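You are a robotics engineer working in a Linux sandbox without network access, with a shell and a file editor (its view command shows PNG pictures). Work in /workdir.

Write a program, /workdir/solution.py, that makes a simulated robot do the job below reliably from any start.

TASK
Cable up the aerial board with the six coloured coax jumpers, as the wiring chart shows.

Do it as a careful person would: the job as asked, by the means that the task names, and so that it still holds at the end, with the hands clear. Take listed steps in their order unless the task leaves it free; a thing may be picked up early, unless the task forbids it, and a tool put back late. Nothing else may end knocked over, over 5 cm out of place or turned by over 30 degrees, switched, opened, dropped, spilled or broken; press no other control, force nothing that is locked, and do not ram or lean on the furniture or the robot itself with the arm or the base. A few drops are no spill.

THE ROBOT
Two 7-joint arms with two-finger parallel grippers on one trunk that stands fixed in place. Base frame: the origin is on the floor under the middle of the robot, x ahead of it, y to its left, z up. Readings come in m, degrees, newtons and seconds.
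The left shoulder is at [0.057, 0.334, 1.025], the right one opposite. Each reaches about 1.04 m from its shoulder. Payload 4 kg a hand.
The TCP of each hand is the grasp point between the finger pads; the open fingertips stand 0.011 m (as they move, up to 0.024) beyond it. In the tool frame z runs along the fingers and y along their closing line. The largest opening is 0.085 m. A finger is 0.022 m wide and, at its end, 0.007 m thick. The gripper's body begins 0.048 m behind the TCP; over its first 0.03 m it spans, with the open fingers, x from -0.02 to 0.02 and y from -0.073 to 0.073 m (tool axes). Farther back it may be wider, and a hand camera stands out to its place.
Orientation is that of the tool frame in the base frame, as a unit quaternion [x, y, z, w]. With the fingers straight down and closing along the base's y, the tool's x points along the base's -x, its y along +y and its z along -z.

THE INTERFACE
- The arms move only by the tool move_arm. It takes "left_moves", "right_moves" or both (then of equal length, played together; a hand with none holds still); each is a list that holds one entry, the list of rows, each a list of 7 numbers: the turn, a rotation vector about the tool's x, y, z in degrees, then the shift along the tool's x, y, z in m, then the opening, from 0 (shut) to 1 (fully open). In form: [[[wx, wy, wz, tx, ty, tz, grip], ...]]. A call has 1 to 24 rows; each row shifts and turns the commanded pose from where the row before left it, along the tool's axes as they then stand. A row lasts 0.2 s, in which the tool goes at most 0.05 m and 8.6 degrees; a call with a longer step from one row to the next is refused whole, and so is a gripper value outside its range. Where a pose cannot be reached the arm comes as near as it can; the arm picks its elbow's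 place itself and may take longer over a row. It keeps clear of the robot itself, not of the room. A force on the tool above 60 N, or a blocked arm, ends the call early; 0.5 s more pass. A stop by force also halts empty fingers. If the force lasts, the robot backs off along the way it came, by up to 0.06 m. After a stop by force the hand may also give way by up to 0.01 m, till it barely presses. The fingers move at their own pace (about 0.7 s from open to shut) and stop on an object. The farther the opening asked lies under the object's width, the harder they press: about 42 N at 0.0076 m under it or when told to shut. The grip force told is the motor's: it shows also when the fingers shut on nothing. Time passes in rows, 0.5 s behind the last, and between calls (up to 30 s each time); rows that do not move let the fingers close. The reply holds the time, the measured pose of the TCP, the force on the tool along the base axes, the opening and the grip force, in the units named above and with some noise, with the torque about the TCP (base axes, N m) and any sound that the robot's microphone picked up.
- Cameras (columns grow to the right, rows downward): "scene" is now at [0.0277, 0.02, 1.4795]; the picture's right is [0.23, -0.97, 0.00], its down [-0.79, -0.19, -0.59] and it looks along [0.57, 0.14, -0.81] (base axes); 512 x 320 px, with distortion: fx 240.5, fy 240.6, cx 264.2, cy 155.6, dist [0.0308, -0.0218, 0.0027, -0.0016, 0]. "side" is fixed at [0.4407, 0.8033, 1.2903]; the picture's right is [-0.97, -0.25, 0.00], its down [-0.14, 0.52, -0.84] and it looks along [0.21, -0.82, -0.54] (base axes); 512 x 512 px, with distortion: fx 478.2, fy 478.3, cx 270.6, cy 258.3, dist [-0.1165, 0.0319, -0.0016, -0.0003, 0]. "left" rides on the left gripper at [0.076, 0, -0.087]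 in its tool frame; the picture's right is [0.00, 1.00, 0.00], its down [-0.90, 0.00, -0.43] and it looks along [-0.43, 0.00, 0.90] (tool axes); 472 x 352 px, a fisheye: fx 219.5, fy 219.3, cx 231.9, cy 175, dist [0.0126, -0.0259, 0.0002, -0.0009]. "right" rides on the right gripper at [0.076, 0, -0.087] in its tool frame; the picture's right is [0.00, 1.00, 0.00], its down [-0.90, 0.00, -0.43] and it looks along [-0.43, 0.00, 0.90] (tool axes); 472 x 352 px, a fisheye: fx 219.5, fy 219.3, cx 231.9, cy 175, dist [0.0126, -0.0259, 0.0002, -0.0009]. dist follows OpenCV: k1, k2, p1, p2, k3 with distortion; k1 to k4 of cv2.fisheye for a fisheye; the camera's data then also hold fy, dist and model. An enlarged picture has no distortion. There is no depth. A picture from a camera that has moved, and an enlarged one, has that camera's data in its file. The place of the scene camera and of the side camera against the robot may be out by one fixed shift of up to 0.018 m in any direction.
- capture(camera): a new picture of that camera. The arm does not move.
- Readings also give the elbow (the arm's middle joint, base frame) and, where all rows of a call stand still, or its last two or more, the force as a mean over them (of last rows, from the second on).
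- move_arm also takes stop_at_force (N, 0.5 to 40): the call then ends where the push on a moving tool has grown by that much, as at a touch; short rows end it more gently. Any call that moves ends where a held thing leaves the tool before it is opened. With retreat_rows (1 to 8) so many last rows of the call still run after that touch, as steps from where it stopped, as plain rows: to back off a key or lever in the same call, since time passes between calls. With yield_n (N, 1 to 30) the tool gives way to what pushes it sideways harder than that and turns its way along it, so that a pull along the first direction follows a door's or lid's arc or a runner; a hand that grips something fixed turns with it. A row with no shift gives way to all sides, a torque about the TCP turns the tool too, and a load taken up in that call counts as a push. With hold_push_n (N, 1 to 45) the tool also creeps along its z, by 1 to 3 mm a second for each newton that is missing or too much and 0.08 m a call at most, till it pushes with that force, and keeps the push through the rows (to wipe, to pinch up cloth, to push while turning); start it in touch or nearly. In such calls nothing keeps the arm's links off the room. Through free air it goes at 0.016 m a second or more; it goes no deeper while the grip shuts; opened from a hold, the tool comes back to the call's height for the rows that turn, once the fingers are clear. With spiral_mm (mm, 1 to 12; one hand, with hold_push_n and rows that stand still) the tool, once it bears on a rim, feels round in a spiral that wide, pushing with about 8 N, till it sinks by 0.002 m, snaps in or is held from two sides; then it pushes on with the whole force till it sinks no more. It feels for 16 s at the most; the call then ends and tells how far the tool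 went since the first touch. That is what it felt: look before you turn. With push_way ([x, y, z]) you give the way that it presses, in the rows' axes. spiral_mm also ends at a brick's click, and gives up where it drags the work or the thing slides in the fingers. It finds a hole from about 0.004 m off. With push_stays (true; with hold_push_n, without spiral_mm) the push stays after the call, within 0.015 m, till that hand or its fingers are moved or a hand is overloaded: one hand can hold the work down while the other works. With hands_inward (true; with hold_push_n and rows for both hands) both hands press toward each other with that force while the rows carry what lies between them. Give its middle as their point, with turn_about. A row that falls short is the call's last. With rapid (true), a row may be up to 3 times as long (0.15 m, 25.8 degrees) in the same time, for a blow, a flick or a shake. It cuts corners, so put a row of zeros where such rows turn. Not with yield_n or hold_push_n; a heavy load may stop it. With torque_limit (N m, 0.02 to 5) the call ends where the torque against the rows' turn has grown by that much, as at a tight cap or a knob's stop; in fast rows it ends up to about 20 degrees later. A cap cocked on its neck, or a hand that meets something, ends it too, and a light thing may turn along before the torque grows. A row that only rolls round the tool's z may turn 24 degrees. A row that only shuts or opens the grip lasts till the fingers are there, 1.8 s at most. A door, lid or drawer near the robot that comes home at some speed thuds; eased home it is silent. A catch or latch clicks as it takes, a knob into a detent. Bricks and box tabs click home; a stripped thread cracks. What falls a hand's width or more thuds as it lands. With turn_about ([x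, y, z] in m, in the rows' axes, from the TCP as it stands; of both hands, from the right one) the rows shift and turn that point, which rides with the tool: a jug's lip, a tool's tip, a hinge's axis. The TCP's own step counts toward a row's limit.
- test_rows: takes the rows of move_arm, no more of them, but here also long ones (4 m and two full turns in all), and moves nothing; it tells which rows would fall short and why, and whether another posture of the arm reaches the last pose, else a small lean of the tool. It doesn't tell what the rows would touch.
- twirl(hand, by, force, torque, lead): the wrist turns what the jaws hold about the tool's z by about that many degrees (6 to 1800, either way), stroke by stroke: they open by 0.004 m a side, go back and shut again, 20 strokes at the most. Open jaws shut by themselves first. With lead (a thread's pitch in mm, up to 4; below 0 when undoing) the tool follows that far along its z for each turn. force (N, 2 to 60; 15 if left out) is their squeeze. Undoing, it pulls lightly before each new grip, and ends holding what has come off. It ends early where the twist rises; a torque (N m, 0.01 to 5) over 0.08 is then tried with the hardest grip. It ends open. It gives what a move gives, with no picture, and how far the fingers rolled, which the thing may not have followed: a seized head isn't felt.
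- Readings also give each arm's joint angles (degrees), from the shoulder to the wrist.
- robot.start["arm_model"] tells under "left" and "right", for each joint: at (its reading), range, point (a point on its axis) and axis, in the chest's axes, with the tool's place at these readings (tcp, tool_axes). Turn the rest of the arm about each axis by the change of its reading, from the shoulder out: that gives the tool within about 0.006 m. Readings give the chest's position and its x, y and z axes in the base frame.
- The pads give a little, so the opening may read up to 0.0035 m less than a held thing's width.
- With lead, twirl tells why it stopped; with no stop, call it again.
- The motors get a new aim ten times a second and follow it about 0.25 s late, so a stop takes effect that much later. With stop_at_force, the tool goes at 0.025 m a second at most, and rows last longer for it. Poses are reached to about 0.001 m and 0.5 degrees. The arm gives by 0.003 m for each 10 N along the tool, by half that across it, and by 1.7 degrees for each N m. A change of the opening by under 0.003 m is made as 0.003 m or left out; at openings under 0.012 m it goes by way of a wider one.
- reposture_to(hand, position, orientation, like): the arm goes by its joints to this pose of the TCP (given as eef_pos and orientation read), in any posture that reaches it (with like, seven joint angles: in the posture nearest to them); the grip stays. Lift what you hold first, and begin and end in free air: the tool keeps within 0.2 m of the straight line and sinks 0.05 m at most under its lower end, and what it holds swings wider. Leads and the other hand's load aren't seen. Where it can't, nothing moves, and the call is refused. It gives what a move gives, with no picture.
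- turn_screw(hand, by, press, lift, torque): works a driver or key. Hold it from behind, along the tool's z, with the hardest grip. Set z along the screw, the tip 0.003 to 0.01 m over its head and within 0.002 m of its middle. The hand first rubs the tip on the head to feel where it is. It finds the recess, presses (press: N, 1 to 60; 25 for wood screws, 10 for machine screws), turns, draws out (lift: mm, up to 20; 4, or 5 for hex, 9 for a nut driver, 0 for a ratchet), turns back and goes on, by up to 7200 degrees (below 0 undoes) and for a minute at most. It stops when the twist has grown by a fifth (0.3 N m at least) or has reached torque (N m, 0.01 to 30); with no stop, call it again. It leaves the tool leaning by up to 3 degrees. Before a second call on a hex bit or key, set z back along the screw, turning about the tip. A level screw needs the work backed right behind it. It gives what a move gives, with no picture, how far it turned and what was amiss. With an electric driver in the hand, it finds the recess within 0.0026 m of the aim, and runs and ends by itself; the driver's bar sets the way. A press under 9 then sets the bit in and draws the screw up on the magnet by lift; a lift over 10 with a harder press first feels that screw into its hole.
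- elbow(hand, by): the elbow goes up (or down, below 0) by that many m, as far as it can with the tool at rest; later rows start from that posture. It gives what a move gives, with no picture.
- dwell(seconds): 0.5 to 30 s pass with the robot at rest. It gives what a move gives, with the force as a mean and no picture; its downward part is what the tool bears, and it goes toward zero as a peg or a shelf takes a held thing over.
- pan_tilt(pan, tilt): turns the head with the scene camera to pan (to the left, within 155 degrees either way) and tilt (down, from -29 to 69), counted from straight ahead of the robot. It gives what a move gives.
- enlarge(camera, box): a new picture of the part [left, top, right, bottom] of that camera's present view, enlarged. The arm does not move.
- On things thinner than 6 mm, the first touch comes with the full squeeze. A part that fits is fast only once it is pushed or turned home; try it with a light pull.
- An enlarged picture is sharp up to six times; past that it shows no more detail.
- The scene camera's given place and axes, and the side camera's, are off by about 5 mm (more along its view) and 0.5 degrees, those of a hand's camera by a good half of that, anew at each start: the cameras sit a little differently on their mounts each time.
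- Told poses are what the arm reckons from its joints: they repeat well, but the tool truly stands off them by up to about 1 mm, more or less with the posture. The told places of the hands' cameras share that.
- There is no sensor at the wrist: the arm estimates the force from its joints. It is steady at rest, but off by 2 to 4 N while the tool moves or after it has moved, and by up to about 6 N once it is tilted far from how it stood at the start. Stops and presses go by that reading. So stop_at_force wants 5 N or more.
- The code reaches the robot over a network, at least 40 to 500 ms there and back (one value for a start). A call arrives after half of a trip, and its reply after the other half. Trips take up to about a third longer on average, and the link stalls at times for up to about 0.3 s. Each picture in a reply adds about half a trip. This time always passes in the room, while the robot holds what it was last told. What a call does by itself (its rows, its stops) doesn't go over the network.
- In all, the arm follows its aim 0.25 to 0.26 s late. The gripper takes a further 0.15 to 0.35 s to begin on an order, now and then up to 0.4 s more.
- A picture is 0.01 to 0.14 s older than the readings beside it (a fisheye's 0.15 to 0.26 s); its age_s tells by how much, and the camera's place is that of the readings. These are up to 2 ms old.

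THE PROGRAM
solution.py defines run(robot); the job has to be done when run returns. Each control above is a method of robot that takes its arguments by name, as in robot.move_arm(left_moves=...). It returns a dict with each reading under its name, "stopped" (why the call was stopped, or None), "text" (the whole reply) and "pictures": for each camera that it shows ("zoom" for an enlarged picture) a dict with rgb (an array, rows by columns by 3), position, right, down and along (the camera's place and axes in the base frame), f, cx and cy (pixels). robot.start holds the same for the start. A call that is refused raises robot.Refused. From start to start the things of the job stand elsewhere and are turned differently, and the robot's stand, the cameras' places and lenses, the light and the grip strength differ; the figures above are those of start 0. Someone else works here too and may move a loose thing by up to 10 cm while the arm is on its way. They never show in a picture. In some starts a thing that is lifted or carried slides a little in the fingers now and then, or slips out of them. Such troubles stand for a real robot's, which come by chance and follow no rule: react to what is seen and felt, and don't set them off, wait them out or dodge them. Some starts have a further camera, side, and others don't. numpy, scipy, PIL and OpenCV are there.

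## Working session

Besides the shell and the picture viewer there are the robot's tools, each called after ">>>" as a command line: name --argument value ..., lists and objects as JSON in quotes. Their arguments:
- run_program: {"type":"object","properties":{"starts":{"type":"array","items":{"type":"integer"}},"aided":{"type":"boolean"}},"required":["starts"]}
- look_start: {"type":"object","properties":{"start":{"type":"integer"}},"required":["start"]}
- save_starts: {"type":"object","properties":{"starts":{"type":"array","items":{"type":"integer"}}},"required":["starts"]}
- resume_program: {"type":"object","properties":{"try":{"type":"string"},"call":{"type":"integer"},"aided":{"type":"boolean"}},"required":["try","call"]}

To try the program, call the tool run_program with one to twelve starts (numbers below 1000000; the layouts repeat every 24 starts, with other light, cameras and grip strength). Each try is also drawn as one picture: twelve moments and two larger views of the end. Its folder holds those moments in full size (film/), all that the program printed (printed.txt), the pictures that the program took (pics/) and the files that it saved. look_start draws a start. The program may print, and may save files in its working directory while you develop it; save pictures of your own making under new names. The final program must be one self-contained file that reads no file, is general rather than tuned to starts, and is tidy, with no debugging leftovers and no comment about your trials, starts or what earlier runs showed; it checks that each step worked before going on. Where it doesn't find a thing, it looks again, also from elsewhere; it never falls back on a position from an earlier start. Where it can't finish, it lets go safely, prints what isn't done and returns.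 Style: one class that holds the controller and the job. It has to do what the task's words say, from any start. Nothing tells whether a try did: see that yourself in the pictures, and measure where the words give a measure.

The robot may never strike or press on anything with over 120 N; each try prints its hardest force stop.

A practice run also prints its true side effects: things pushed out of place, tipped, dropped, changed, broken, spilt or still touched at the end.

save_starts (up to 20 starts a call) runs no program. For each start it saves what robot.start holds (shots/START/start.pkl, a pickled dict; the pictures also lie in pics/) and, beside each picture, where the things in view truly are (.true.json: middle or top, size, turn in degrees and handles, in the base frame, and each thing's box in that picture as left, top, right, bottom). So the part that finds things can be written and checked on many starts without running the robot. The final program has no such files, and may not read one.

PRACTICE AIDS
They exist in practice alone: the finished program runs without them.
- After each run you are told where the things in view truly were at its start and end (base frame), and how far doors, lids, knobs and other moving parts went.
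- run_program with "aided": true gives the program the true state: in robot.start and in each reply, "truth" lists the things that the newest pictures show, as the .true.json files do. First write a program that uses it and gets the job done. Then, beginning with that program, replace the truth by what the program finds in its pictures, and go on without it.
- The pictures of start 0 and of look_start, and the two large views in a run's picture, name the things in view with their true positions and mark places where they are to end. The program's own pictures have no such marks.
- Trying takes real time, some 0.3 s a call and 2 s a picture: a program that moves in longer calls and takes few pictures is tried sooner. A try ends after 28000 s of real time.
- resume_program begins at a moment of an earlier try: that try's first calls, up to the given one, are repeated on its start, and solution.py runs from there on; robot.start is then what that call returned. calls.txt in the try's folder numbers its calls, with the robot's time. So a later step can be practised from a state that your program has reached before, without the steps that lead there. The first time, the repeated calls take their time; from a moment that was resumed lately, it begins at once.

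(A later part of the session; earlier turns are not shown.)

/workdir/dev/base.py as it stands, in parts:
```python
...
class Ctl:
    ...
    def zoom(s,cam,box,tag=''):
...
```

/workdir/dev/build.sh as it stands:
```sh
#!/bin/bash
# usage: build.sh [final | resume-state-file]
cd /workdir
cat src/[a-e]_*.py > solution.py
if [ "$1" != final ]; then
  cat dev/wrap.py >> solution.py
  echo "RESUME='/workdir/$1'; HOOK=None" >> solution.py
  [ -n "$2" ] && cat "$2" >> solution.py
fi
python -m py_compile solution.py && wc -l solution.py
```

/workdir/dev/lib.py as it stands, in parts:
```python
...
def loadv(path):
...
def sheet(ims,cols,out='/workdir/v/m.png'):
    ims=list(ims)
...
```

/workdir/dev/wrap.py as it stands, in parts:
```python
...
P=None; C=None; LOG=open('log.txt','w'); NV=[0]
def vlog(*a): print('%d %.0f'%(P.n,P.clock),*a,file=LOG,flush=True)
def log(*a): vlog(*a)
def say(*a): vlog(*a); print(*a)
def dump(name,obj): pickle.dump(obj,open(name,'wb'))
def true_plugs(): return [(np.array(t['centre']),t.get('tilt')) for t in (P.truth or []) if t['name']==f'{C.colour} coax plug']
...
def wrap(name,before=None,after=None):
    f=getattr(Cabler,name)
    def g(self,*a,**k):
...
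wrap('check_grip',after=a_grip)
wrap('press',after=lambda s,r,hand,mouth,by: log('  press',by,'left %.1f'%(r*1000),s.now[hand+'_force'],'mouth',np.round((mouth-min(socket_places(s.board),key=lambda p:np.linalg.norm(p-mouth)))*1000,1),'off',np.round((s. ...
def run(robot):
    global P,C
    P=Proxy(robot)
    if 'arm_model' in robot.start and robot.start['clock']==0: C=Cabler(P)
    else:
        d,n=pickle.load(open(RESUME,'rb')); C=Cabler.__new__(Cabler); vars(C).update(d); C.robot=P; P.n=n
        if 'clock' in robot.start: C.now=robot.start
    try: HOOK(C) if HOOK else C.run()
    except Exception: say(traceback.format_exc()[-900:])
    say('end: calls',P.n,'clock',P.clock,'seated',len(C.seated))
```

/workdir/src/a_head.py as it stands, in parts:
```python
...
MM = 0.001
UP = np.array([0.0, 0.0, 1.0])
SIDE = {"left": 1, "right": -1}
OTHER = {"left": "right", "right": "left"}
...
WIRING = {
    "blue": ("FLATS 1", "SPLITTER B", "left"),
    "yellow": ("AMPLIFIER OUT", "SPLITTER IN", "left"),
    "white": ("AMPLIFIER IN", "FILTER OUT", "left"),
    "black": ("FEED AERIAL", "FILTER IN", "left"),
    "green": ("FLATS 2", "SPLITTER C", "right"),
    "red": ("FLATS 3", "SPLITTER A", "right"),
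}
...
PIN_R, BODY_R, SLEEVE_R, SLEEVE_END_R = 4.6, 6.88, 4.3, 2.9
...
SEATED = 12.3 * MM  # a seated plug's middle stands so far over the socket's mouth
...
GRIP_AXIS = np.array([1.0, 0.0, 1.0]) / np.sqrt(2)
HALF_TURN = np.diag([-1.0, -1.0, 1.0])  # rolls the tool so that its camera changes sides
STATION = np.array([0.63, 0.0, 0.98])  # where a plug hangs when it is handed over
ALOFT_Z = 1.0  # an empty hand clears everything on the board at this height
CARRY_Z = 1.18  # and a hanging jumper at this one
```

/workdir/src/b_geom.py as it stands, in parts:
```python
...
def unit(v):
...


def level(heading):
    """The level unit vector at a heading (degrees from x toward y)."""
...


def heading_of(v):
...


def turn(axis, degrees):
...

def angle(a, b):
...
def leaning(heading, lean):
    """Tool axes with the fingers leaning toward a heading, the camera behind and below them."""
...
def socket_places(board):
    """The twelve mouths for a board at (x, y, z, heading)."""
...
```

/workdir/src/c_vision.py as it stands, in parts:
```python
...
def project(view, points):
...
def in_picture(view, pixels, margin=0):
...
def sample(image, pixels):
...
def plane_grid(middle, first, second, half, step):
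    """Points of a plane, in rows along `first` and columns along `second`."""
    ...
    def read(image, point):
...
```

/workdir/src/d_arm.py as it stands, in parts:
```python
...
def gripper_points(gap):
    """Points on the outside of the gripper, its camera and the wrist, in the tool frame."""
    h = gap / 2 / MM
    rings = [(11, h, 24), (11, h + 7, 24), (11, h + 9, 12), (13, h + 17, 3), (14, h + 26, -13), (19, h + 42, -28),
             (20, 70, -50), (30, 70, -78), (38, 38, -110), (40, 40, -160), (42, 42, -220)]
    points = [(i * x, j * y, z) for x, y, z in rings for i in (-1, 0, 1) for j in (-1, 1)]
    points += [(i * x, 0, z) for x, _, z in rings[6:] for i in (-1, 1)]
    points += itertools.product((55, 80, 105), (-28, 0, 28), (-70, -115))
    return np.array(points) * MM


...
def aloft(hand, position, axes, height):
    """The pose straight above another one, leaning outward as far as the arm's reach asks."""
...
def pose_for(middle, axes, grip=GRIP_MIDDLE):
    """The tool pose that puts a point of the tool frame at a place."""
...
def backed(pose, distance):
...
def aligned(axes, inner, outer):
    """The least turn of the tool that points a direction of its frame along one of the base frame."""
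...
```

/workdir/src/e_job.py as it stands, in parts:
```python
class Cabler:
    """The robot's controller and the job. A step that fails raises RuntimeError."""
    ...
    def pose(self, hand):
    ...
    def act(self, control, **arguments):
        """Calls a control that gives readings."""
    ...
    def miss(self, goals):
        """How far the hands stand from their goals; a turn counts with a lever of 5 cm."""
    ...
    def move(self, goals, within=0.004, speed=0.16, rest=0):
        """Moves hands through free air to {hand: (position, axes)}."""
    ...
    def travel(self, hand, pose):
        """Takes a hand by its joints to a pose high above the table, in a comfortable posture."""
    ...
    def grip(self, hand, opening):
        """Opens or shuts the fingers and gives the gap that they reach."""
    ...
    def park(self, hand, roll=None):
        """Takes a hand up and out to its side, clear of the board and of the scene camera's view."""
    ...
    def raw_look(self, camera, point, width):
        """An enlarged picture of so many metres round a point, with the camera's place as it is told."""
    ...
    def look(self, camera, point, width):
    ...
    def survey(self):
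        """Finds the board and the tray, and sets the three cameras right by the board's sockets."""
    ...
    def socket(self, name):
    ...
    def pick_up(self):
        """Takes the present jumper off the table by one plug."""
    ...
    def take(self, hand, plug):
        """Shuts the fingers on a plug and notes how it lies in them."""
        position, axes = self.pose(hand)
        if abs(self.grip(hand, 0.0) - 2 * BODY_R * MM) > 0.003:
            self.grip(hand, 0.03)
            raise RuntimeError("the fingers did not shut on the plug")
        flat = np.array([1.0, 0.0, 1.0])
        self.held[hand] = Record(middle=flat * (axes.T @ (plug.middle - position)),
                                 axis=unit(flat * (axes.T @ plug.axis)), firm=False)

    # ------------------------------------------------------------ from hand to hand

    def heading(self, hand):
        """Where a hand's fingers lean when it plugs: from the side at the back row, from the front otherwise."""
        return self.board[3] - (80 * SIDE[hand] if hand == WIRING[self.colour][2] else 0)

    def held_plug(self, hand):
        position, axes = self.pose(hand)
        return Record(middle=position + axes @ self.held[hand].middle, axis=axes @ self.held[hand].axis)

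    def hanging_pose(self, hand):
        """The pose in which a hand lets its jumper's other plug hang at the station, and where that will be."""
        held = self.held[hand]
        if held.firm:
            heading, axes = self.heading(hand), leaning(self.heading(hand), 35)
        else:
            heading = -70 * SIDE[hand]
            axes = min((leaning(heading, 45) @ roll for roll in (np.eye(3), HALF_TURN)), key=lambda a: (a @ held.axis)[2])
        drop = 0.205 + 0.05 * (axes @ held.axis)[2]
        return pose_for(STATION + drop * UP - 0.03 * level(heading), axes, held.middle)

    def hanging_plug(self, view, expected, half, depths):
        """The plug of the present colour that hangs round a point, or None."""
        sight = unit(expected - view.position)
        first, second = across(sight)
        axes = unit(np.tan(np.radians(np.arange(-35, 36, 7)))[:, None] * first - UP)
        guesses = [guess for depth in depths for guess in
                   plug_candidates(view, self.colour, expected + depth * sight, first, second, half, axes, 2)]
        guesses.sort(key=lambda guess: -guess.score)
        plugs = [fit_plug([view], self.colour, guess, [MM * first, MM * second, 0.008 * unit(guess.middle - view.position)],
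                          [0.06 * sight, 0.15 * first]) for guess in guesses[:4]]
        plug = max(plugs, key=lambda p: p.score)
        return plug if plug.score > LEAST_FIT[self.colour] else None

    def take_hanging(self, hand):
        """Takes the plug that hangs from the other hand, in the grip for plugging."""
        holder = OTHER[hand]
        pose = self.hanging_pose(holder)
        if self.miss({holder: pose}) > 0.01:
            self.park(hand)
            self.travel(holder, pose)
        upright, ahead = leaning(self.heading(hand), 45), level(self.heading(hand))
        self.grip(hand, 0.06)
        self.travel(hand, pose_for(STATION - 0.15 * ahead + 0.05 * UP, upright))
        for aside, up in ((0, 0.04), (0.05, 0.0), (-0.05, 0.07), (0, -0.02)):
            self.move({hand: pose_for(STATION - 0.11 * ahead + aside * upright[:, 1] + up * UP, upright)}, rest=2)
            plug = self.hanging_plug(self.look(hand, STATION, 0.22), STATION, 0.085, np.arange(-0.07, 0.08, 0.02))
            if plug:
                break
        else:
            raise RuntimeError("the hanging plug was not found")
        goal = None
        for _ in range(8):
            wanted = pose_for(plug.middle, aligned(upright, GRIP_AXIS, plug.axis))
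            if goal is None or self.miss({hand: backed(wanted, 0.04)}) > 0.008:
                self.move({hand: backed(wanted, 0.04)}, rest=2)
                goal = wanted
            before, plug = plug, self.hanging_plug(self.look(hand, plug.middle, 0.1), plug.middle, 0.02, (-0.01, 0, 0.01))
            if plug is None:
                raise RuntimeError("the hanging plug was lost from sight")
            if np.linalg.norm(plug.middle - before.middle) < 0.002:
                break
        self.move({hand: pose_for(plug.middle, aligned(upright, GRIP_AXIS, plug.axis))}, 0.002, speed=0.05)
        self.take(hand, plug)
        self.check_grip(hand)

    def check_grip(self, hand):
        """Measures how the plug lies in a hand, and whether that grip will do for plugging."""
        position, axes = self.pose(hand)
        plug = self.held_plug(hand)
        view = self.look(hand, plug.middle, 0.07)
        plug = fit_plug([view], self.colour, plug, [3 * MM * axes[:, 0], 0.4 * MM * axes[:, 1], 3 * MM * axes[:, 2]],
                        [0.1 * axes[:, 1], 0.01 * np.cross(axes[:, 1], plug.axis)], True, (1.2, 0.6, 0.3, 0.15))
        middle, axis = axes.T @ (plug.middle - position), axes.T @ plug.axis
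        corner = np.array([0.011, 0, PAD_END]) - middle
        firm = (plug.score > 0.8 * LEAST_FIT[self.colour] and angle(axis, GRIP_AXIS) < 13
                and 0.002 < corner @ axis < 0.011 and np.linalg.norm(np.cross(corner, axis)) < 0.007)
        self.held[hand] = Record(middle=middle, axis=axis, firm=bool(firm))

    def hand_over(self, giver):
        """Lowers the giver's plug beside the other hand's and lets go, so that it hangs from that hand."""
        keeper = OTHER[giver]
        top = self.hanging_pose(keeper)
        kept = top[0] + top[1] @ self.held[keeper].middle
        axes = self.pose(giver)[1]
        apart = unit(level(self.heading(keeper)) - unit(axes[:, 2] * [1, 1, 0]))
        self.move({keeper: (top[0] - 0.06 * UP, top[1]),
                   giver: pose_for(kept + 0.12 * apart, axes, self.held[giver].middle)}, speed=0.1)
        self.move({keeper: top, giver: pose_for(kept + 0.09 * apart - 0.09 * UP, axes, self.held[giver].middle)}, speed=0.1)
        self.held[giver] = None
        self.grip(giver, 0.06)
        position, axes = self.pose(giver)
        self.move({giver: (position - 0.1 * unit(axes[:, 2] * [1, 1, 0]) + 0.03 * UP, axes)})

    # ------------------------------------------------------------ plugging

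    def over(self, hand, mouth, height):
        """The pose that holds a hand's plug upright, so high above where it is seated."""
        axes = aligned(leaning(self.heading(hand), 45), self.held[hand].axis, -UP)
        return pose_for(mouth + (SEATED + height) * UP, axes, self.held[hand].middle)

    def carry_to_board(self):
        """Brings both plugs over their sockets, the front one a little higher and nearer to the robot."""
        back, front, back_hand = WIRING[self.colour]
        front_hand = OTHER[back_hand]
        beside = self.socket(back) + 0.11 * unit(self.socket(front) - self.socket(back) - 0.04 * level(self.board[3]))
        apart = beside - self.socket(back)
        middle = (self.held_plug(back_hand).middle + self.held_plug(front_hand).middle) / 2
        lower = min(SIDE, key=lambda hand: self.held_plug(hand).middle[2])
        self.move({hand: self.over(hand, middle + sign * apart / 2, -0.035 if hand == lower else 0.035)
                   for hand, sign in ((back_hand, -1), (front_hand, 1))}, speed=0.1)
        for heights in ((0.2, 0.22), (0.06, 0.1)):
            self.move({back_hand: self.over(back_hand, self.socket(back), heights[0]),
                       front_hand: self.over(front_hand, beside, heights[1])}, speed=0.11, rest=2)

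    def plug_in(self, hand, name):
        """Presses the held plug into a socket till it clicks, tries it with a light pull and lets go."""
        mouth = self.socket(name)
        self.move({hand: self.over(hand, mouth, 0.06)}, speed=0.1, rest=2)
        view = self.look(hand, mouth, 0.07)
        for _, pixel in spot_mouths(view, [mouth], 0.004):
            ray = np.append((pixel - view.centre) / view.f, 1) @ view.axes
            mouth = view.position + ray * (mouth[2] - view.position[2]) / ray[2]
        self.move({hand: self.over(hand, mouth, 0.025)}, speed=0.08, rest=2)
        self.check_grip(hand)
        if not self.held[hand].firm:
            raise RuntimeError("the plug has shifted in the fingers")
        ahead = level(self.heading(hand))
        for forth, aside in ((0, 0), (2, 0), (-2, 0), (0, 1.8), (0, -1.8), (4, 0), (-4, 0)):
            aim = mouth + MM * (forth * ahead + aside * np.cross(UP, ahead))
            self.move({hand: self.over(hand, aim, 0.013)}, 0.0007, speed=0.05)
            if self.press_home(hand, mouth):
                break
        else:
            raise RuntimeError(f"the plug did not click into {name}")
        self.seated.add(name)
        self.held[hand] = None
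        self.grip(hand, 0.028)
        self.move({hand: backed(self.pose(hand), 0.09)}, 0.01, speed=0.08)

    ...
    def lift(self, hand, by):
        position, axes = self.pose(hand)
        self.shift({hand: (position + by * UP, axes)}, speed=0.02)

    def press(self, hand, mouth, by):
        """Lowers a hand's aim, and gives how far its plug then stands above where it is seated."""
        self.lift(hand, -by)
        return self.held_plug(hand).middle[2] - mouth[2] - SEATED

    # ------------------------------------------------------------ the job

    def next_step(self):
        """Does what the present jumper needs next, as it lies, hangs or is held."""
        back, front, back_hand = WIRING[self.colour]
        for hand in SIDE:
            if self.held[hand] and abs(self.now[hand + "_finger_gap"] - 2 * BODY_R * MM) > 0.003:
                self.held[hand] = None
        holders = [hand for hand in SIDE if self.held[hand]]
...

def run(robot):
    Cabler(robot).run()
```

View /workdir/v/m.png

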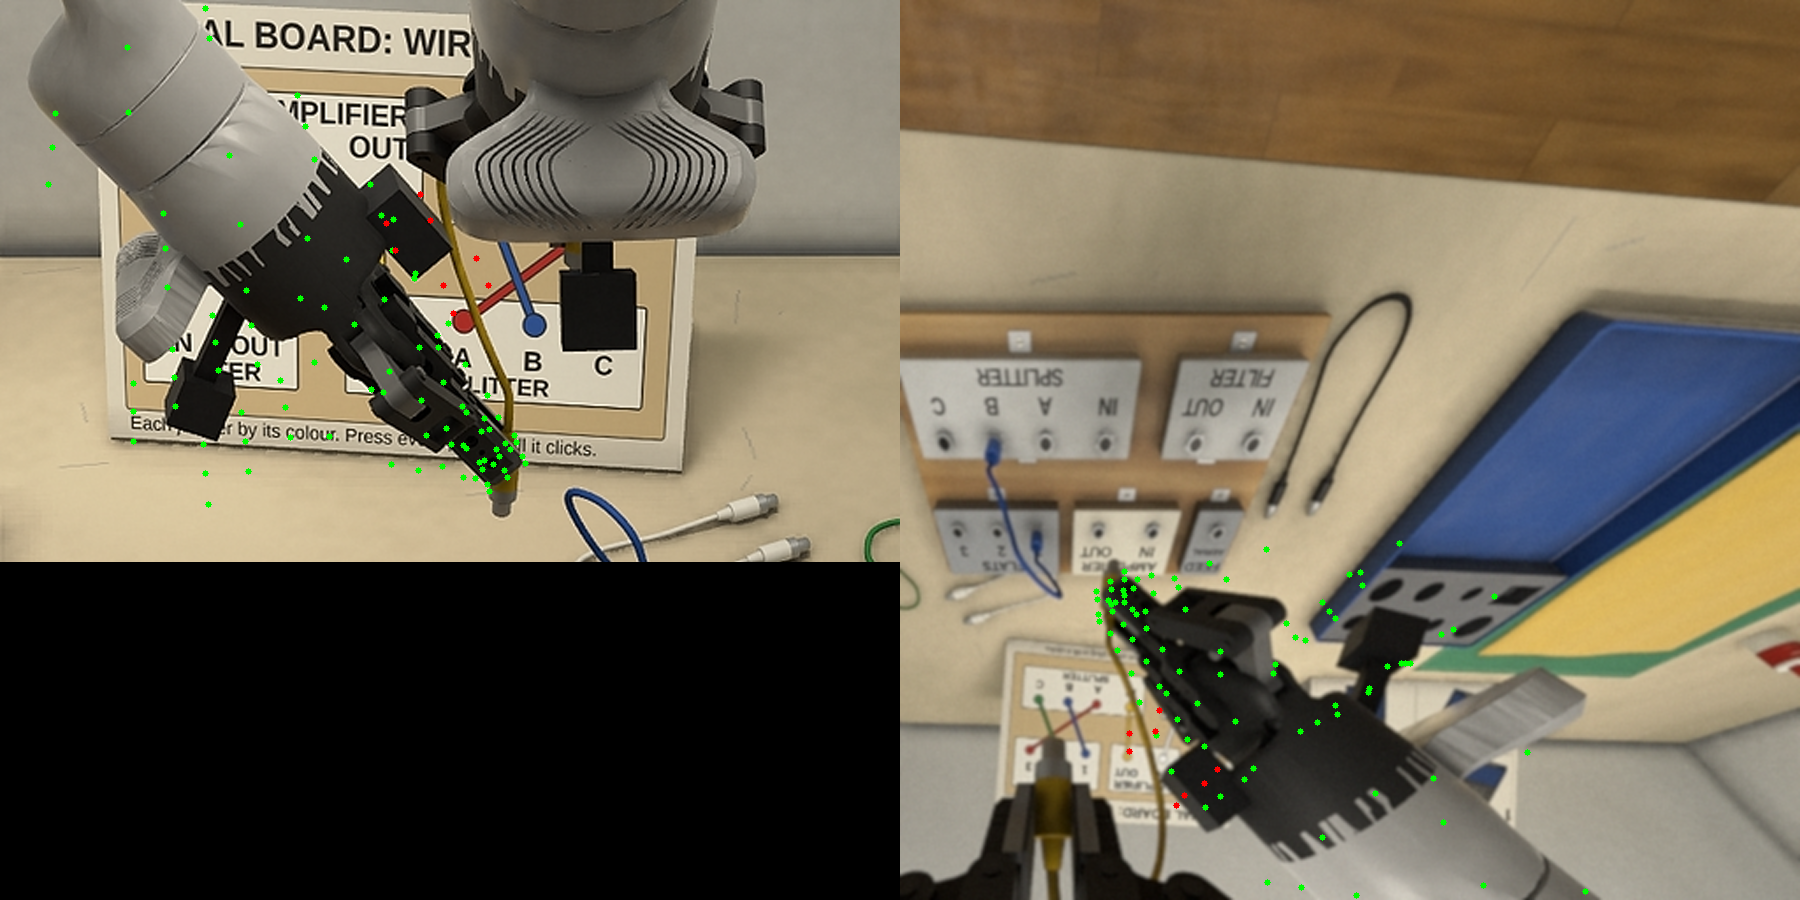

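```bash
cd /workdir && cat > dev/hook1.py <<'E'
def HOOK(C):
    hand='right'; mouth=C.socket('SPLITTER B')
    C.move({hand:C.over(hand,mouth,0.025)},speed=0.08,rest=2)
    C.check_grip(hand)
    for off in ((0,0),(3,0),(-3,0),(0,3),(2,-2)):
        aim=mouth+np.array([*off,0])*MM
        C.move({hand:C.over(hand,aim,0.012)},0.0007,speed=0.05)
        p,R=C.pose(hand); t0=P.clock
        C.now=C.robot.move_arm(right_moves=[[[0]*7]*2],hold_push_n=25,spiral_mm=5,push_way=(R.T@-UP).tolist())
        say(off,'dt %.1f'%(P.clock-t0),C.now['stopped'],C.now.get('heard'),C.now['right_force'],(C.held_plug(hand).middle-mouth-SEATED*UP)*1000,true_plugs())
        say(C.now['text'][:300].split('clock')[0],C.now['text'].split('head pan')[-1][:400])
        C.lift(hand,0.02); log(C.now['right_force'],C.now.get('heard'),(C.held_plug(hand).middle-mouth-SEATED*UP)*1000)
        C.lift(hand,0.02); log(C.now['right_force'],C.now.get('heard'),(C.held_plug(hand).middle-mouth-SEATED*UP)*1000)
        C.move({hand:C.over(hand,mouth,0.025)},speed=0.08,rest=2)
        C.check_grip(hand)
E
dev/build.sh runs/014_start4/s_0100.pkl dev/hook1.py
```

```text
1088 solution.py
```

>>> resume_program --try "014_start4" --call 100 --aided true

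```text
start 4: the program ran to its end; ended at 292 s after 40 calls; force stops 0; side effects: blue jumper b is still touched; picture: runs/016_start4/film.png
truly, at the start (base frame, m): black coax jumper middle [0.586, 0.261, 0.743]; black coax plug middle [0.669, 0.295, 0.747], turned -76.0 degrees; black coax plug middle [0.675, 0.247, 0.747], turned 94.0 degrees; white coax jumper middle [0.807, -0.048, 0.743]; white coax plug middle [0.862, -0.119, 0.747], turned 21.0 degrees; white coax plug middle [0.817, -0.137, 0.747], turned 22.0 degrees; yellow coax jumper middle [0.837, 0.269, 0.743]; yellow coax plug middle [0.748, 0.283, 0.747], turned -117.0 degrees; yellow coax plug middle [0.769, 0.327, 0.747], turned -117.0 degrees; red coax jumper middle [0.544, -0.241, 0.743]; red coax plug middle [0.632, -0.223, 0.747], turned -92.0 degrees; red coax plug middle [0.629, -0.271, 0.747], turned -93.0 degrees; blue coax jumper middle [0.854, 0.114, 0.743]; blue coax plug middle [0.818, 0.196, 0.747], turned 12.0 degrees; blue coax plug middle [0.866, 0.203, 0.747], turned 10.0 degrees; green coax jumper middle [0.801, -0.235, 0.743]
truly, at the end (base frame, m): black coax jumper middle [0.586, 0.261, 0.743]; black coax plug middle [0.669, 0.295, 0.747], turned -76.0 degrees; black coax plug middle [0.675, 0.247, 0.747], turned 94.0 degrees; white coax jumper middle [0.808, -0.048, 0.743]; white coax plug middle [0.862, -0.119, 0.747], turned 21.0 degrees; white coax plug middle [0.817, -0.137, 0.747], turned 22.0 degrees; yellow coax jumper middle [0.837, 0.269, 0.743]; yellow coax plug middle [0.748, 0.283, 0.747], turned -117.0 degrees; yellow coax plug middle [0.769, 0.327, 0.747], turned -117.0 degrees; red coax jumper middle [0.544, -0.241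, 0.743]; red coax plug middle [0.632, -0.223, 0.747], turned -92.0 degrees; red coax plug middle [0.629, -0.271, 0.747], turned -93.0 degrees; blue coax jumper middle [0.668, -0.02, 0.895]; blue coax plug middle [0.702, -0.02, 0.804], turned 153.0 degrees; blue coax plug middle [0.624, -0.058, 0.828], turned 167.0 degrees; green coax jumper middle [0.801, -0.235, 0.743]
(0, 0) dt 9.9 stopped in row 2 (right hand): it sank and bears again, or is held from two sides; the commanded pose is now the measured one None [1.2, 1.0, 3.5] [-1.516  -0.5772  5.5958] [(array([ 0.701, -0.021,  0.804]), 0), (array([ 0.621, -0.059,  0.808]), 9)]
 , tilt: [-0.1, 47.1]
stopped in row 2 (right hand): it sank and bears again, or is held from two sides; the commanded pose is now the measured one
(3, 0) dt 17.5 None None [-2.5, -4.2, 12.2] [-2.8325  2.5592  7.7846] [(array([ 0.702, -0.021,  0.804]), 0), (array([ 0.618, -0.056,  0.812]), 1)]
 , tilt: [-0.1, 47.1]
(-3, 0) dt 11.4 stopped in row 2 (right hand): it sank and bears again, or is held from two sides; the commanded pose is now the measured one snap [0.2, 0.9, 4.7] [1.2159 0.2489 0.1512] [(array([ 0.702, -0.02 ,  0.804]), 0), (array([ 0.624, -0.058,  0.803]), 2)]
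 , tilt: [-0.1, 47.1]
heard: snap
stopped in row 2 (right hand): it sank and bears again, or is held from two sides; the commanded pose is now the measured one
(0, 3) dt 6.3 stopped in row 2 (right hand): it sank and bears again, or is held from two sides; the commanded pose is now the measured one snap [0.6, 1.0, 4.7] [-1.0699  0.1768  0.8741] [(array([ 0.702, -0.02 ,  0.804]), 0), (array([ 0.623, -0.058,  0.804]), 3)]
 , tilt: [-0.1, 47.1]
heard: snap
stopped in row 2 (right hand): it sank and bears again, or is held from two sides; the commanded pose is now the measured one
(2, -2) dt 12.3 stopped in row 2 (right hand): it sank and bears again, or is held from two sides; the commanded pose is now the measured one None [-0.6, 1.1, 2.9] [  4.082  -14.1234   1.107 ] [(array([ 0.702, -0.02 ,  0.804]), 0), (array([ 0.628, -0.072,  0.804]), 0)]
 , tilt: [-0.1, 47.1]
stopped in row 2 (right hand): it sank and bears again, or is held from two sides; the commanded pose is now the measured one
end: calls 140 clock 291.3 seated 1
```

```bash
cd /workdir && cat dev/t_scene.py | head -40; ls runs/012_start0/pics; ls shots | head -30
```

```text
exec(open('/workdir/dev/lib.py').read())
ims=[]
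for s in range(12):
    V=[loadv(f) for f in sorted(glob.glob(f'runs/012_start{s}/pics/*zoom.png'))]
    t=time.time()
    b,fit=match_board(V,np.array([0.65,0.03,TABLE_Z+SOCKET_HEIGHT,0]),(0.15,0.2),np.arange(-20,21,1.0))
    P=socket_places(b); n=[spot_mouths(v,P,0.005) for v in V]
    print(s,b,round(fit,2),len({i for x in n for i,_ in x}),'%.1fs'%(time.time()-t))
    out=[]
    for col in WIRING:
        t=time.time(); found=[]
        for v in V:
            d=unit(np.append((np.array([255.5,159.5])-v.centre)/v.f,1)@v.axes); mid=v.position+d*(0.747-v.position[2])/d[2]
            for c in plug_candidates(v,col,mid,level(0),level(90),(0.19,0.22),level(np.arange(0,360,10.)),4): c.view=v; found.append(c)
        found.sort(key=lambda c:-c.score); keep=[]
        for c in found[:8]:
            p=fit_plug([c.view],col,c,[level(0)*.002,level(90)*.002],[UP*0.1],blurs=(0.8,0.4)); p.view=c.view; p.c=c.score; keep.append(p)
        keep.sort(key=lambda c:-c.score); res=[]
        for p in keep:
            if all(np.linalg.norm(p.middle-q.middle)>0.012 for q in res): res.append(p)
        out.append(col+' '+' '.join('%.2f/%.2f'%(p.c,p.score) for p in res[:3]))
        ims+=[draw(p.view,[p],0.035,128) for p in res[:3]] if col=="white" else []
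    print('   ',' | '.join(out),'%.1fs'%(time.time()-t))
sheet(ims,12)
000_left.json
000_left.png
000_right.json
000_right.png
000_scene.json
000_scene.png
000_side.json
000_side.png
006_scene.json
006_scene.png
007_zoom.json
007_zoom.png
008_zoom.json
008_zoom.png
009_zoom.json
009_zoom.png
010_zoom.json
010_zoom.png
011_zoom.json
011_zoom.png
012_zoom.json
012_zoom.png
0
1
10
11
12
13
14
15
16
17
18
19
2
20
21
22
23
3
4
5
6
7
8
9
```

```bash
cd /workdir && cat > dev/t3.py <<'E'
exec(open('/workdir/dev/lib.py').read())
ims=[]
for s in range(12):
    V=[loadv(f) for f in sorted(glob.glob(f'runs/012_start{s}/pics/*zoom.png'))]
    g=plane_grid(np.array([0.71,0.03,0.745]),-level(0),-level(90),(0.27,0.42),0.0016)
    im=np.zeros(g.shape,np.uint8)
    for v in V:
        px=project(v,g); m=in_picture(v,px); im[m]=sample(v.rgb,px)[m][:,::-1]
    cv2.putText(im,str(s),(3,14),0,0.6,(0,0,255),2); ims.append(im)
sheet(ims,3)
E
python dev/t3.py
```

```text
(no output)
```

View /workdir/v/m.png

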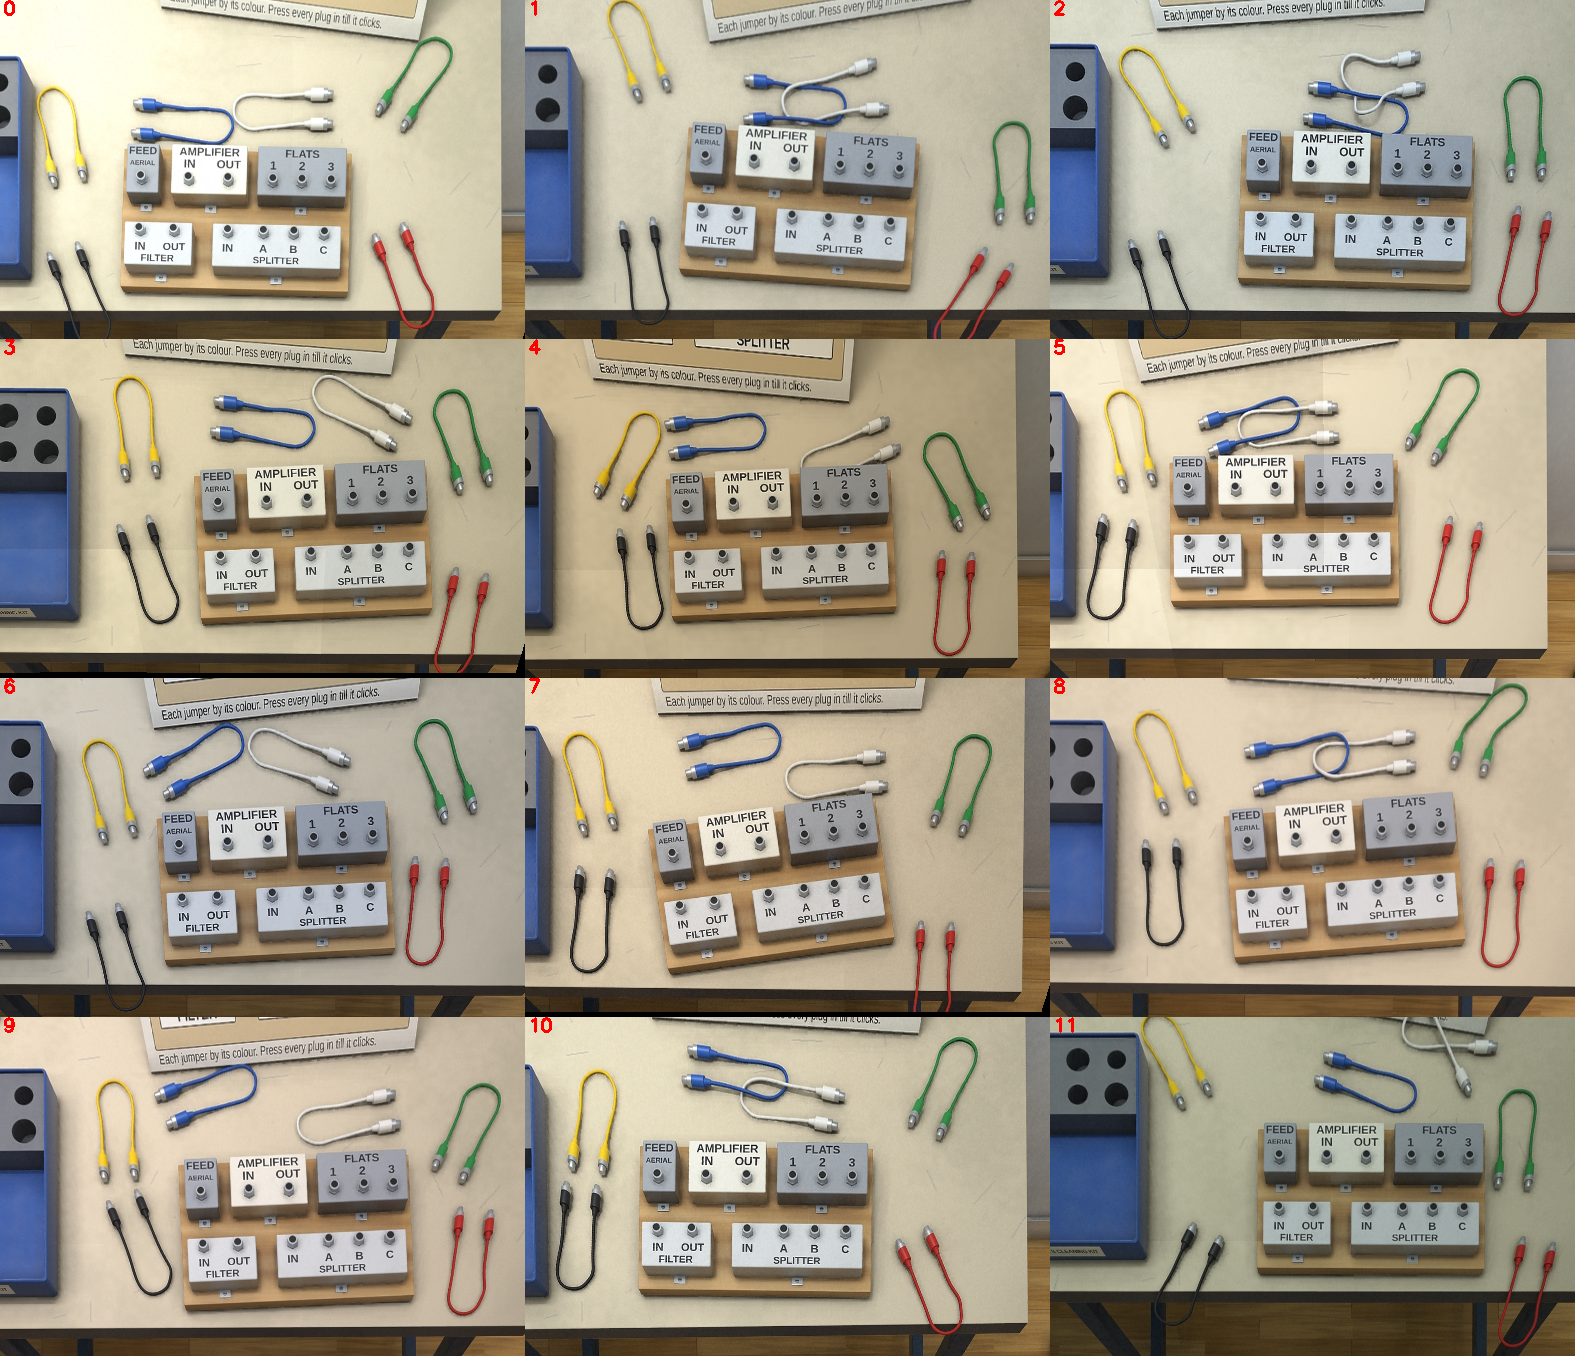

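```bash
cd /workdir && python - <<'E'
import re
def sub(path,a,b):
    s=open(path).read(); assert s.count(a)==1,(path,a,s.count(a)); open(path,'w').write(s.replace(a,b))
sub('src/a_head.py','''    "blue": ("FLATS 1", "SPLITTER B", "left"),
    "yellow": ("AMPLIFIER OUT", "SPLITTER IN", "left"),
    "white": ("AMPLIFIER IN", "FILTER OUT", "left"),
''','''    "white": ("AMPLIFIER IN", "FILTER OUT", "left"),
    "yellow": ("AMPLIFIER OUT", "SPLITTER IN", "right"),
    "blue": ("FLATS 1", "SPLITTER B", "right"),
''')
sub('src/a_head.py','''ALOFT_Z =''','''MEETING = {"left": -38.0, "right": 38.0}  # the hands' headings there
ALOFT_Z =''')
sub('src/d_arm.py','''    points += itertools.product((55, 80, 105), (-28, 0, 28), (-70, -115))
''','''    points += itertools.product((62, 80, 98), (-17, 17), (-82, -122))
    points += itertools.product([-57], (-16, 16), (-76, -120))
    points += itertools.product((62, 92), (-46, 0, 46), (-148, -172))
''')
sub('src/d_arm.py','the gripper, its camera and the wrist','the gripper, its fittings and the wrist')
s=open('src/e_job.py').read()
i=s.index('    # ------------------------------------------------------------ from hand to hand'); j=s.index('    def hanging_plug')
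s=s[:i]+'''    # ------------------------------------------------------------ from hand to hand

    def held_plug(self, hand):
        position, axes = self.pose(hand)
        return Record(middle=position + axes @ self.held[hand].middle, axis=axes @ self.held[hand].axis)

    def hanging_pose(self, hand):
        """The pose in which a hand lets its jumper's other plug hang at the station."""
        held = self.held[hand]
        axes = min((leaning(MEETING[hand], 35 if held.firm else 45) @ roll for roll in (np.eye(3), HALF_TURN)),
                   key=lambda a: (a @ held.axis)[2])
        slope = (axes @ held.axis)[2]
        drop, ahead = (np.interp(slope, [-1, -0.7, 0], span) for span in ([0.155, 0.19, 0.23], [0.05, 0.08, 0.06]))
        return pose_for(STATION + drop * UP - ahead * level(MEETING[hand]), axes, held.middle)

'''+s[j:]
i=s.index('    def take_hanging'); j=s.index('    def check_grip')
s=s[:i]+'''    def take_hanging(self, hand):
        """Takes the plug that hangs from the other hand, in the grip for plugging."""
        holder = OTHER[hand]
        pose = self.hanging_pose(holder)
        if self.miss({holder: pose}) > 0.01:
            self.park(hand)
            self.travel(holder, pose)
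        upright, ahead = leaning(MEETING[hand], 45), level(MEETING[hand])
        self.grip(hand, 0.06)
        self.travel(hand, pose_for(STATION - 0.13 * ahead + 0.05 * UP, upright))
        for aside, up in ((0, 0.04), (0.05, 0.0), (-0.05, 0.07), (0, -0.02)):
            self.move({hand: pose_for(STATION - 0.11 * ahead + aside * upright[:, 1] + up * UP, upright)}, rest=2)
            plug = self.hanging_plug(self.look(hand, STATION, 0.22), STATION, 0.085, np.arange(-0.07, 0.08, 0.02))
            if plug:
                break
        else:
            raise RuntimeError("the hanging plug was not found")
        for standoff, within in ((0.04, 0.008), (0.0, 0.002)):
            for attempt in range(5):
                axes = self.pose(hand)[1]
                if angle(axes @ GRIP_AXIS, plug.axis) > 5:
                    axes = aligned(upright, GRIP_AXIS, plug.axis)
                goal = {hand: backed(pose_for(plug.middle, axes), standoff)}
                if self.miss(goal) > within:
                    self.move(goal, within, speed=0.05 + 2 * standoff, rest=2)
                before, plug = plug, self.hanging_plug(self.look(hand, plug.middle, 0.1), plug.middle, 0.02, (-0.01, 0, 0.01))
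                if plug is None:
                    raise RuntimeError("the hanging plug was lost from sight")
                if np.linalg.norm(plug.middle - before.middle) < 0.003:
                    break
        self.take(hand, plug)
        self.check_grip(hand)

'''+s[j:]
i=s.index('    def hand_over'); j=s.index('    def over(')
s=s[:i]+'''    def hand_over(self, giver):
        """Lowers the giver's plug ahead of the other hand's and lets go, so that it hangs from that hand."""
        keeper = OTHER[giver]
        if self.held_plug(giver).middle[2] > self.held_plug(keeper).middle[2] - 0.1:
            top = self.hanging_pose(keeper)
            kept = top[0] + top[1] @ self.held[keeper].middle
            axes = self.pose(giver)[1]
            axes = turn(UP, MEETING[giver] - heading_of(axes[:, 2])) @ axes
            for lower, offset in ((0.06, 0.12 * level(90 * SIDE[giver]) - 0.02 * UP),
                                  (0.0, 0.09 * level(MEETING[keeper]) - 0.1 * UP)):
                self.move({keeper: (top[0] - lower * UP, top[1]),
                           giver: pose_for(kept + offset, axes, self.held[giver].middle)}, 0.01, speed=0.1)
        self.held[giver] = None
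        self.grip(giver, 0.06)
        position, axes = self.pose(giver)
        self.move({giver: (position - 0.12 * level(MEETING[giver]) + 0.02 * UP, axes)}, 0.01)

    # ------------------------------------------------------------ plugging

    def heading(self, hand):
        """Where a hand's fingers lean when it plugs: from the side at the back row, from the front otherwise."""
        return self.board[3] - (80 * SIDE[hand] if hand == WIRING[self.colour][2] else 0)

'''+s[j:]
i=s.index('    def carry_to_board'); j=s.index('    def plug_in')
s=s[:i]+'''    def waiting_place(self):
        """Where the front plug waits while the back one is worked on: a little short of its own socket."""
        back, front = (self.socket(name) for name in WIRING[self.colour][:2])
        return back + 0.12 * unit(front - back - 0.04 * level(self.board[3]))

    def carry_to_board(self):
        """Brings both plugs level with each other, and then down over their sockets."""
        back, _, back_hand = WIRING[self.colour]
        places = {back_hand: self.socket(back), OTHER[back_hand]: self.waiting_place()}
        if abs(np.subtract(*(self.held_plug(hand).middle[2] for hand in SIDE))) > 0.07:
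            self.move({hand: pose_for(STATION + 0.06 * (UP + level(90 * side)), leaning(MEETING[hand], 45))
                       for hand, side in SIDE.items()}, 0.01, speed=0.1)
        for heights in ((0.18, 0.2), (0.06, 0.1)):
            self.move({hand: self.over(hand, place, height) for (hand, place), height in zip(places.items(), heights)},
                      0.006, speed=0.11, rest=2)

'''+s[j:]
i=s.index('    # ------------------------------------------------------------ the job')
s=s[:i]+'''    def unplug(self):
        """Draws the present jumper's back plug again, so that its front plug can be taken anew."""
        back, _, hand = WIRING[self.colour]
        other = OTHER[hand]
        if self.held[other]:
            self.move({other: pose_for(self.waiting_place() + 0.11 * UP, self.pose(other)[1], self.held[other].middle)})
        else:
            self.park(other)
        plug = Record(middle=self.socket(back) + SEATED * UP, axis=-UP)
        pose = pose_for(plug.middle, leaning(self.heading(hand), 45))
        self.grip(hand, 0.03)
        if self.miss({hand: backed(pose, 0.09)}) > 0.05:
            self.travel(hand, aloft(hand, *backed(pose, 0.09), ALOFT_Z))
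        self.move({hand: backed(pose, 0.05)})
        self.move({hand: pose}, 0.002, speed=0.04)
        self.take(hand, plug)
        self.seated.discard(back)
        self.lift(hand, 0.05)
        self.check_grip(hand)
        self.raise_hands()

    # ------------------------------------------------------------ the job

    def feel_grips(self):
        """Notes which hands have lost their plugs, and opens them."""
        for hand in SIDE:
            if self.held[hand] and abs(self.now[hand + "_finger_gap"] - 2 * BODY_R * MM) > 0.003:
                self.held[hand] = None
                self.grip(hand, 0.03)

    def raise_hands(self):
        """Takes the hands straight up from the work, as far as the jumper allows."""
        holders = [hand for hand in SIDE if self.held[hand]]
        for hand in SIDE:
            if hand not in holders and self.pose(hand)[0][2] < ALOFT_Z - 0.02:
                self.move({hand: backed(self.pose(hand), 0.06)}, 0.01, speed=0.08)
                self.move({hand: aloft(hand, *self.pose(hand), ALOFT_Z)}, 0.01)
        if holders:
            tethered = WIRING[self.colour][0] in self.seated
            height = self.board[2] + 0.09 if tethered else ALOFT_Z if len(holders) == 2 else CARRY_Z
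            rise = height - min(self.pose(hand)[0][2] for hand in holders)
            if rise > 0.01:
                self.move({hand: aloft(hand, *self.pose(hand), self.pose(hand)[0][2] + rise) for hand in holders},
                          0.01, speed=0.1)

    def next_step(self):
        """Does what the present jumper needs next, as it lies, hangs or is held."""
        back, front, back_hand = WIRING[self.colour]
        self.feel_grips()
        holders = [hand for hand in SIDE if self.held[hand]]
        loose = [hand for hand in holders if not self.held[hand].firm]
        if back in self.seated:
            if holders and not loose:
                self.plug_in(OTHER[back_hand], front)
            else:
                self.unplug()
        elif not holders:
            self.pick_up()
        elif len(holders) == 1:
            self.take_hanging(OTHER[holders[0]])
        elif loose:
            self.hand_over(min(loose, key=lambda hand: self.held_plug(hand).middle[2]))
        else:
            self.carry_to_board()
            self.plug_in(back_hand, back)

    def connect(self):
        """Works on the present jumper till both its plugs are seated. A failed step is tried again."""
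        failed = False
        for _ in range(24):
            if WIRING[self.colour][1] in self.seated:
                return
            try:
                if failed:
                    failed = False
                    self.act("dwell", seconds=0.5)
                    self.feel_grips()
                    self.raise_hands()
                self.next_step()
            except RuntimeError as trouble:
                print(f"{self.colour} jumper: {trouble}")
                failed = True

    def run(self):
        if self.board is None:
            for hand in SIDE:
                self.park(hand)
            self.survey()
        for self.colour in WIRING:
            self.connect()
        for hand in SIDE:
            self.park(hand)


def run(robot):
    Cabler(robot).run()
'''
s=s.replace('''        else:
            raise RuntimeError(f"the plug did not click into {name}")''','''        else:
            self.held[hand].firm = False
            raise RuntimeError(f"the plug did not click into {name}")''')
open('src/e_job.py','w').write(s)

w=open('dev/wrap.py').read()
w=w.replace("def say(*a): vlog(*a); print(*a)","""import builtins
class Enough(Exception): pass
NT=[0]; MAXT=8
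def say(*a): vlog(*a); builtins.print(*a)
def print(*a,**k):
    if k: return builtins.print(*a,**k)
    say('TROUBLE call',P.n,*a); NT[0]+=1
    try:
        v=C.raw_look('scene',np.array([0.68,0.03,0.9]),0.9); cv2.imwrite('t_%04d.jpg'%P.n,v.rgb[:,:,::-1]); log('  truth',true_plugs())
    except Exception: pass
    if NT[0]>=MAXT: raise Enough()""")
w=w.replace("'off',np.round((s.held_plug(hand).middle-mouth)[:2]*1000,1)))","'off',np.round((s.held_plug(hand).middle-mouth)[:2]*1000,1),'at',s.held_plug(hand).middle[:2],hand))")
w=w.replace("def run(robot):","""def a_survey(s,r):
    v=s.look('scene',np.array([0.98,s.board[1],0.87]),0.75); os.rename('v_%04d.pkl'%P.n,'chart.pkl')
wrap('survey',after=a_survey)
def a_plug(s,r,hand,name):
    v=s.look('scene',s.socket(name)*[0,0,1]+[*socket_places(s.board).mean(0)[:2],0.04],0.45); cv2.imwrite('p_%04d.jpg'%P.n,v.rgb[:,:,::-1])
    log('  seated',name,hand,'BA',s.socket(name),'true',min(true_plugs(),key=lambda t:np.linalg.norm(t[0]-s.socket(name)),default=None))
wrap('plug_in',after=a_plug)
def run(robot):""")
w=w.replace("    except Exception: say(traceback","    except Enough: pass\n    except Exception: say(traceback")
open('dev/wrap.py','w').write(w)
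E
dev/build.sh
```

```text
1158 solution.py
```

>>> run_program --starts '[4,5]' --aided true

```text
start 4: the program ran to its end; ended at 606 s after 418 calls; force stops 0; side effects: white jumper b is still touched; picture: runs/017_start4/film.png
truly, at the start (base frame, m): black coax jumper middle [0.586, 0.261, 0.743]; black coax plug middle [0.669, 0.295, 0.747], turned -76.0 degrees; black coax plug middle [0.675, 0.247, 0.747], turned 94.0 degrees; white coax jumper middle [0.807, -0.048, 0.743]; white coax plug middle [0.862, -0.119, 0.747], turned 21.0 degrees; white coax plug middle [0.817, -0.137, 0.747], turned 22.0 degrees; yellow coax jumper middle [0.837, 0.269, 0.743]; yellow coax plug middle [0.748, 0.283, 0.747], turned -117.0 degrees; yellow coax plug middle [0.769, 0.327, 0.747], turned -117.0 degrees; red coax jumper middle [0.544, -0.241, 0.743]; red coax plug middle [0.632, -0.223, 0.747], turned -92.0 degrees; red coax plug middle [0.629, -0.271, 0.747], turned -93.0 degrees; blue coax jumper middle [0.854, 0.114, 0.743]; blue coax plug middle [0.818, 0.196, 0.747], turned 12.0 degrees; blue coax plug middle [0.866, 0.203, 0.747], turned 10.0 degrees; green coax jumper middle [0.801, -0.235, 0.743]
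truly, at the end (base frame, m): black coax jumper middle [0.586, 0.261, 0.743]; black coax plug middle [0.669, 0.295, 0.747], turned -76.0 degrees; black coax plug middle [0.675, 0.247, 0.747], turned 94.0 degrees; white coax jumper middle [0.63, 0.013, 1.095]; white coax plug middle [0.641, -0.004, 0.955], turned 163.0 degrees; white coax plug middle [0.57, -0.047, 1.172], turned 76.0 degrees; yellow coax jumper middle [0.837, 0.269, 0.743]; yellow coax plug middle [0.748, 0.283, 0.747], turned -117.0 degrees; yellow coax plug middle [0.769, 0.327, 0.747], turned -117.0 degrees; red coax jumper middle [0.544, -0.241, 0.743]; red coax plug middle [0.632, -0.223, 0.747], turned -92.0 degrees; red coax plug middle [0.629, -0.271, 0.747], turned -93.0 degrees; blue coax jumper middle [0.854, 0.114, 0.743]; blue coax plug middle [0.818, 0.196, 0.747], turned 12.0 degrees; blue coax plug middle [0.866, 0.203, 0.747], turned 10.0 degrees; green coax jumper middle [0.801, -0.235, 0.743]
TROUBLE call 319 yellow jumper: the hanging plug was not found
TROUBLE call 333 yellow jumper: the hanging plug was not found
TROUBLE call 347 yellow jumper: the hanging plug was not found
TROUBLE call 361 yellow jumper: the hanging plug was not found
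TROUBLE call 375 yellow jumper: the hanging plug was not found
TROUBLE call 389 yellow jumper: the hanging plug was not found
TROUBLE call 403 yellow jumper: the hanging plug was not found
TROUBLE call 417 yellow jumper: the hanging plug was not found
end: calls 418 clock 604.5 seated 0

start 5: the program ran to its end; ended at 119 s after 77 calls; force stops 0; side effects: white jumper a is still touched; picture: runs/017_start5/film.png
truly, at the start (base frame, m): black coax jumper middle [0.584, 0.357, 0.743]; black coax plug middle [0.672, 0.365, 0.747], turned -77.0 degrees; black coax plug middle [0.664, 0.318, 0.747], turned 77.0 degrees; white coax jumper middle [0.841, 0.095, 0.743]; white coax plug middle [0.869, 0.011, 0.747], turned 92.0 degrees; white coax plug middle [0.821, 0.008, 0.747], turned 2.0 degrees; yellow coax jumper middle [0.848, 0.33, 0.743]; yellow coax plug middle [0.768, 0.289, 0.747], turned -81.0 degrees; yellow coax plug middle [0.759, 0.336, 0.747], turned -80.0 degrees; red coax jumper middle [0.58, -0.193, 0.743]; red coax plug middle [0.669, -0.187, 0.747], turned -100.0 degrees; red coax plug middle [0.659, -0.234, 0.747], turned -101.0 degrees; blue coax jumper middle [0.854, 0.101, 0.744]; blue coax plug middle [0.803, 0.174, 0.747], turned -78.0 degrees; blue coax plug middle [0.848, 0.19, 0.747], turned -161.0 degrees; green coax jumper middle [0.886, -0.197, 0.743]
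truly, at the end (base frame, m): black coax jumper middle [0.584, 0.357, 0.743]; black coax plug middle [0.672, 0.365, 0.747], turned -77.0 degrees; black coax plug middle [0.664, 0.318, 0.747], turned 77.0 degrees; white coax jumper middle [0.867, 0.109, 1.06]; white coax plug middle [0.864, 0.03, 1.165], turned -24.0 degrees; white coax plug middle [0.846, 0.102, 0.919], turned -36.0 degrees; yellow coax jumper middle [0.848, 0.33, 0.743]; yellow coax plug middle [0.768, 0.289, 0.747], turned -81.0 degrees; yellow coax plug middle [0.759, 0.336, 0.747], turned -80.0 degrees; red coax jumper middle [0.58, -0.193, 0.743]; red coax plug middle [0.669, -0.187, 0.747], turned -100.0 degrees; red coax plug middle [0.659, -0.234, 0.747], turned -101.0 degrees; blue coax jumper middle [0.84, 0.1, 0.743]; blue coax plug middle [0.809, 0.182, 0.747], turned 4.0 degrees; blue coax plug middle [0.85, 0.189, 0.747], turned -173.0 degrees; green coax jumper middle [0.886, -0.197, 0.743]
TROUBLE call 54 white jumper: reposture_to was refused: it found no way there; nothing moved
TROUBLE call 56 white jumper: reposture_to was refused: it found no way there; nothing moved
TROUBLE call 58 white jumper: reposture_to was refused: it found no way there; nothing moved
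TROUBLE call 60 white jumper: reposture_to was refused: it found no way there; nothing moved
TROUBLE call 62 white jumper: reposture_to was refused: it found no way there; nothing moved
TROUBLE call 64 white jumper: reposture_to was refused: it found no way there; nothing moved
TROUBLE call 66 white jumper: reposture_to was refused: it found no way there; nothing moved
TROUBLE call 68 white jumper: reposture_to was refused: it found no way there; nothing moved
end: calls 69 clock 118.2 seated 0
```

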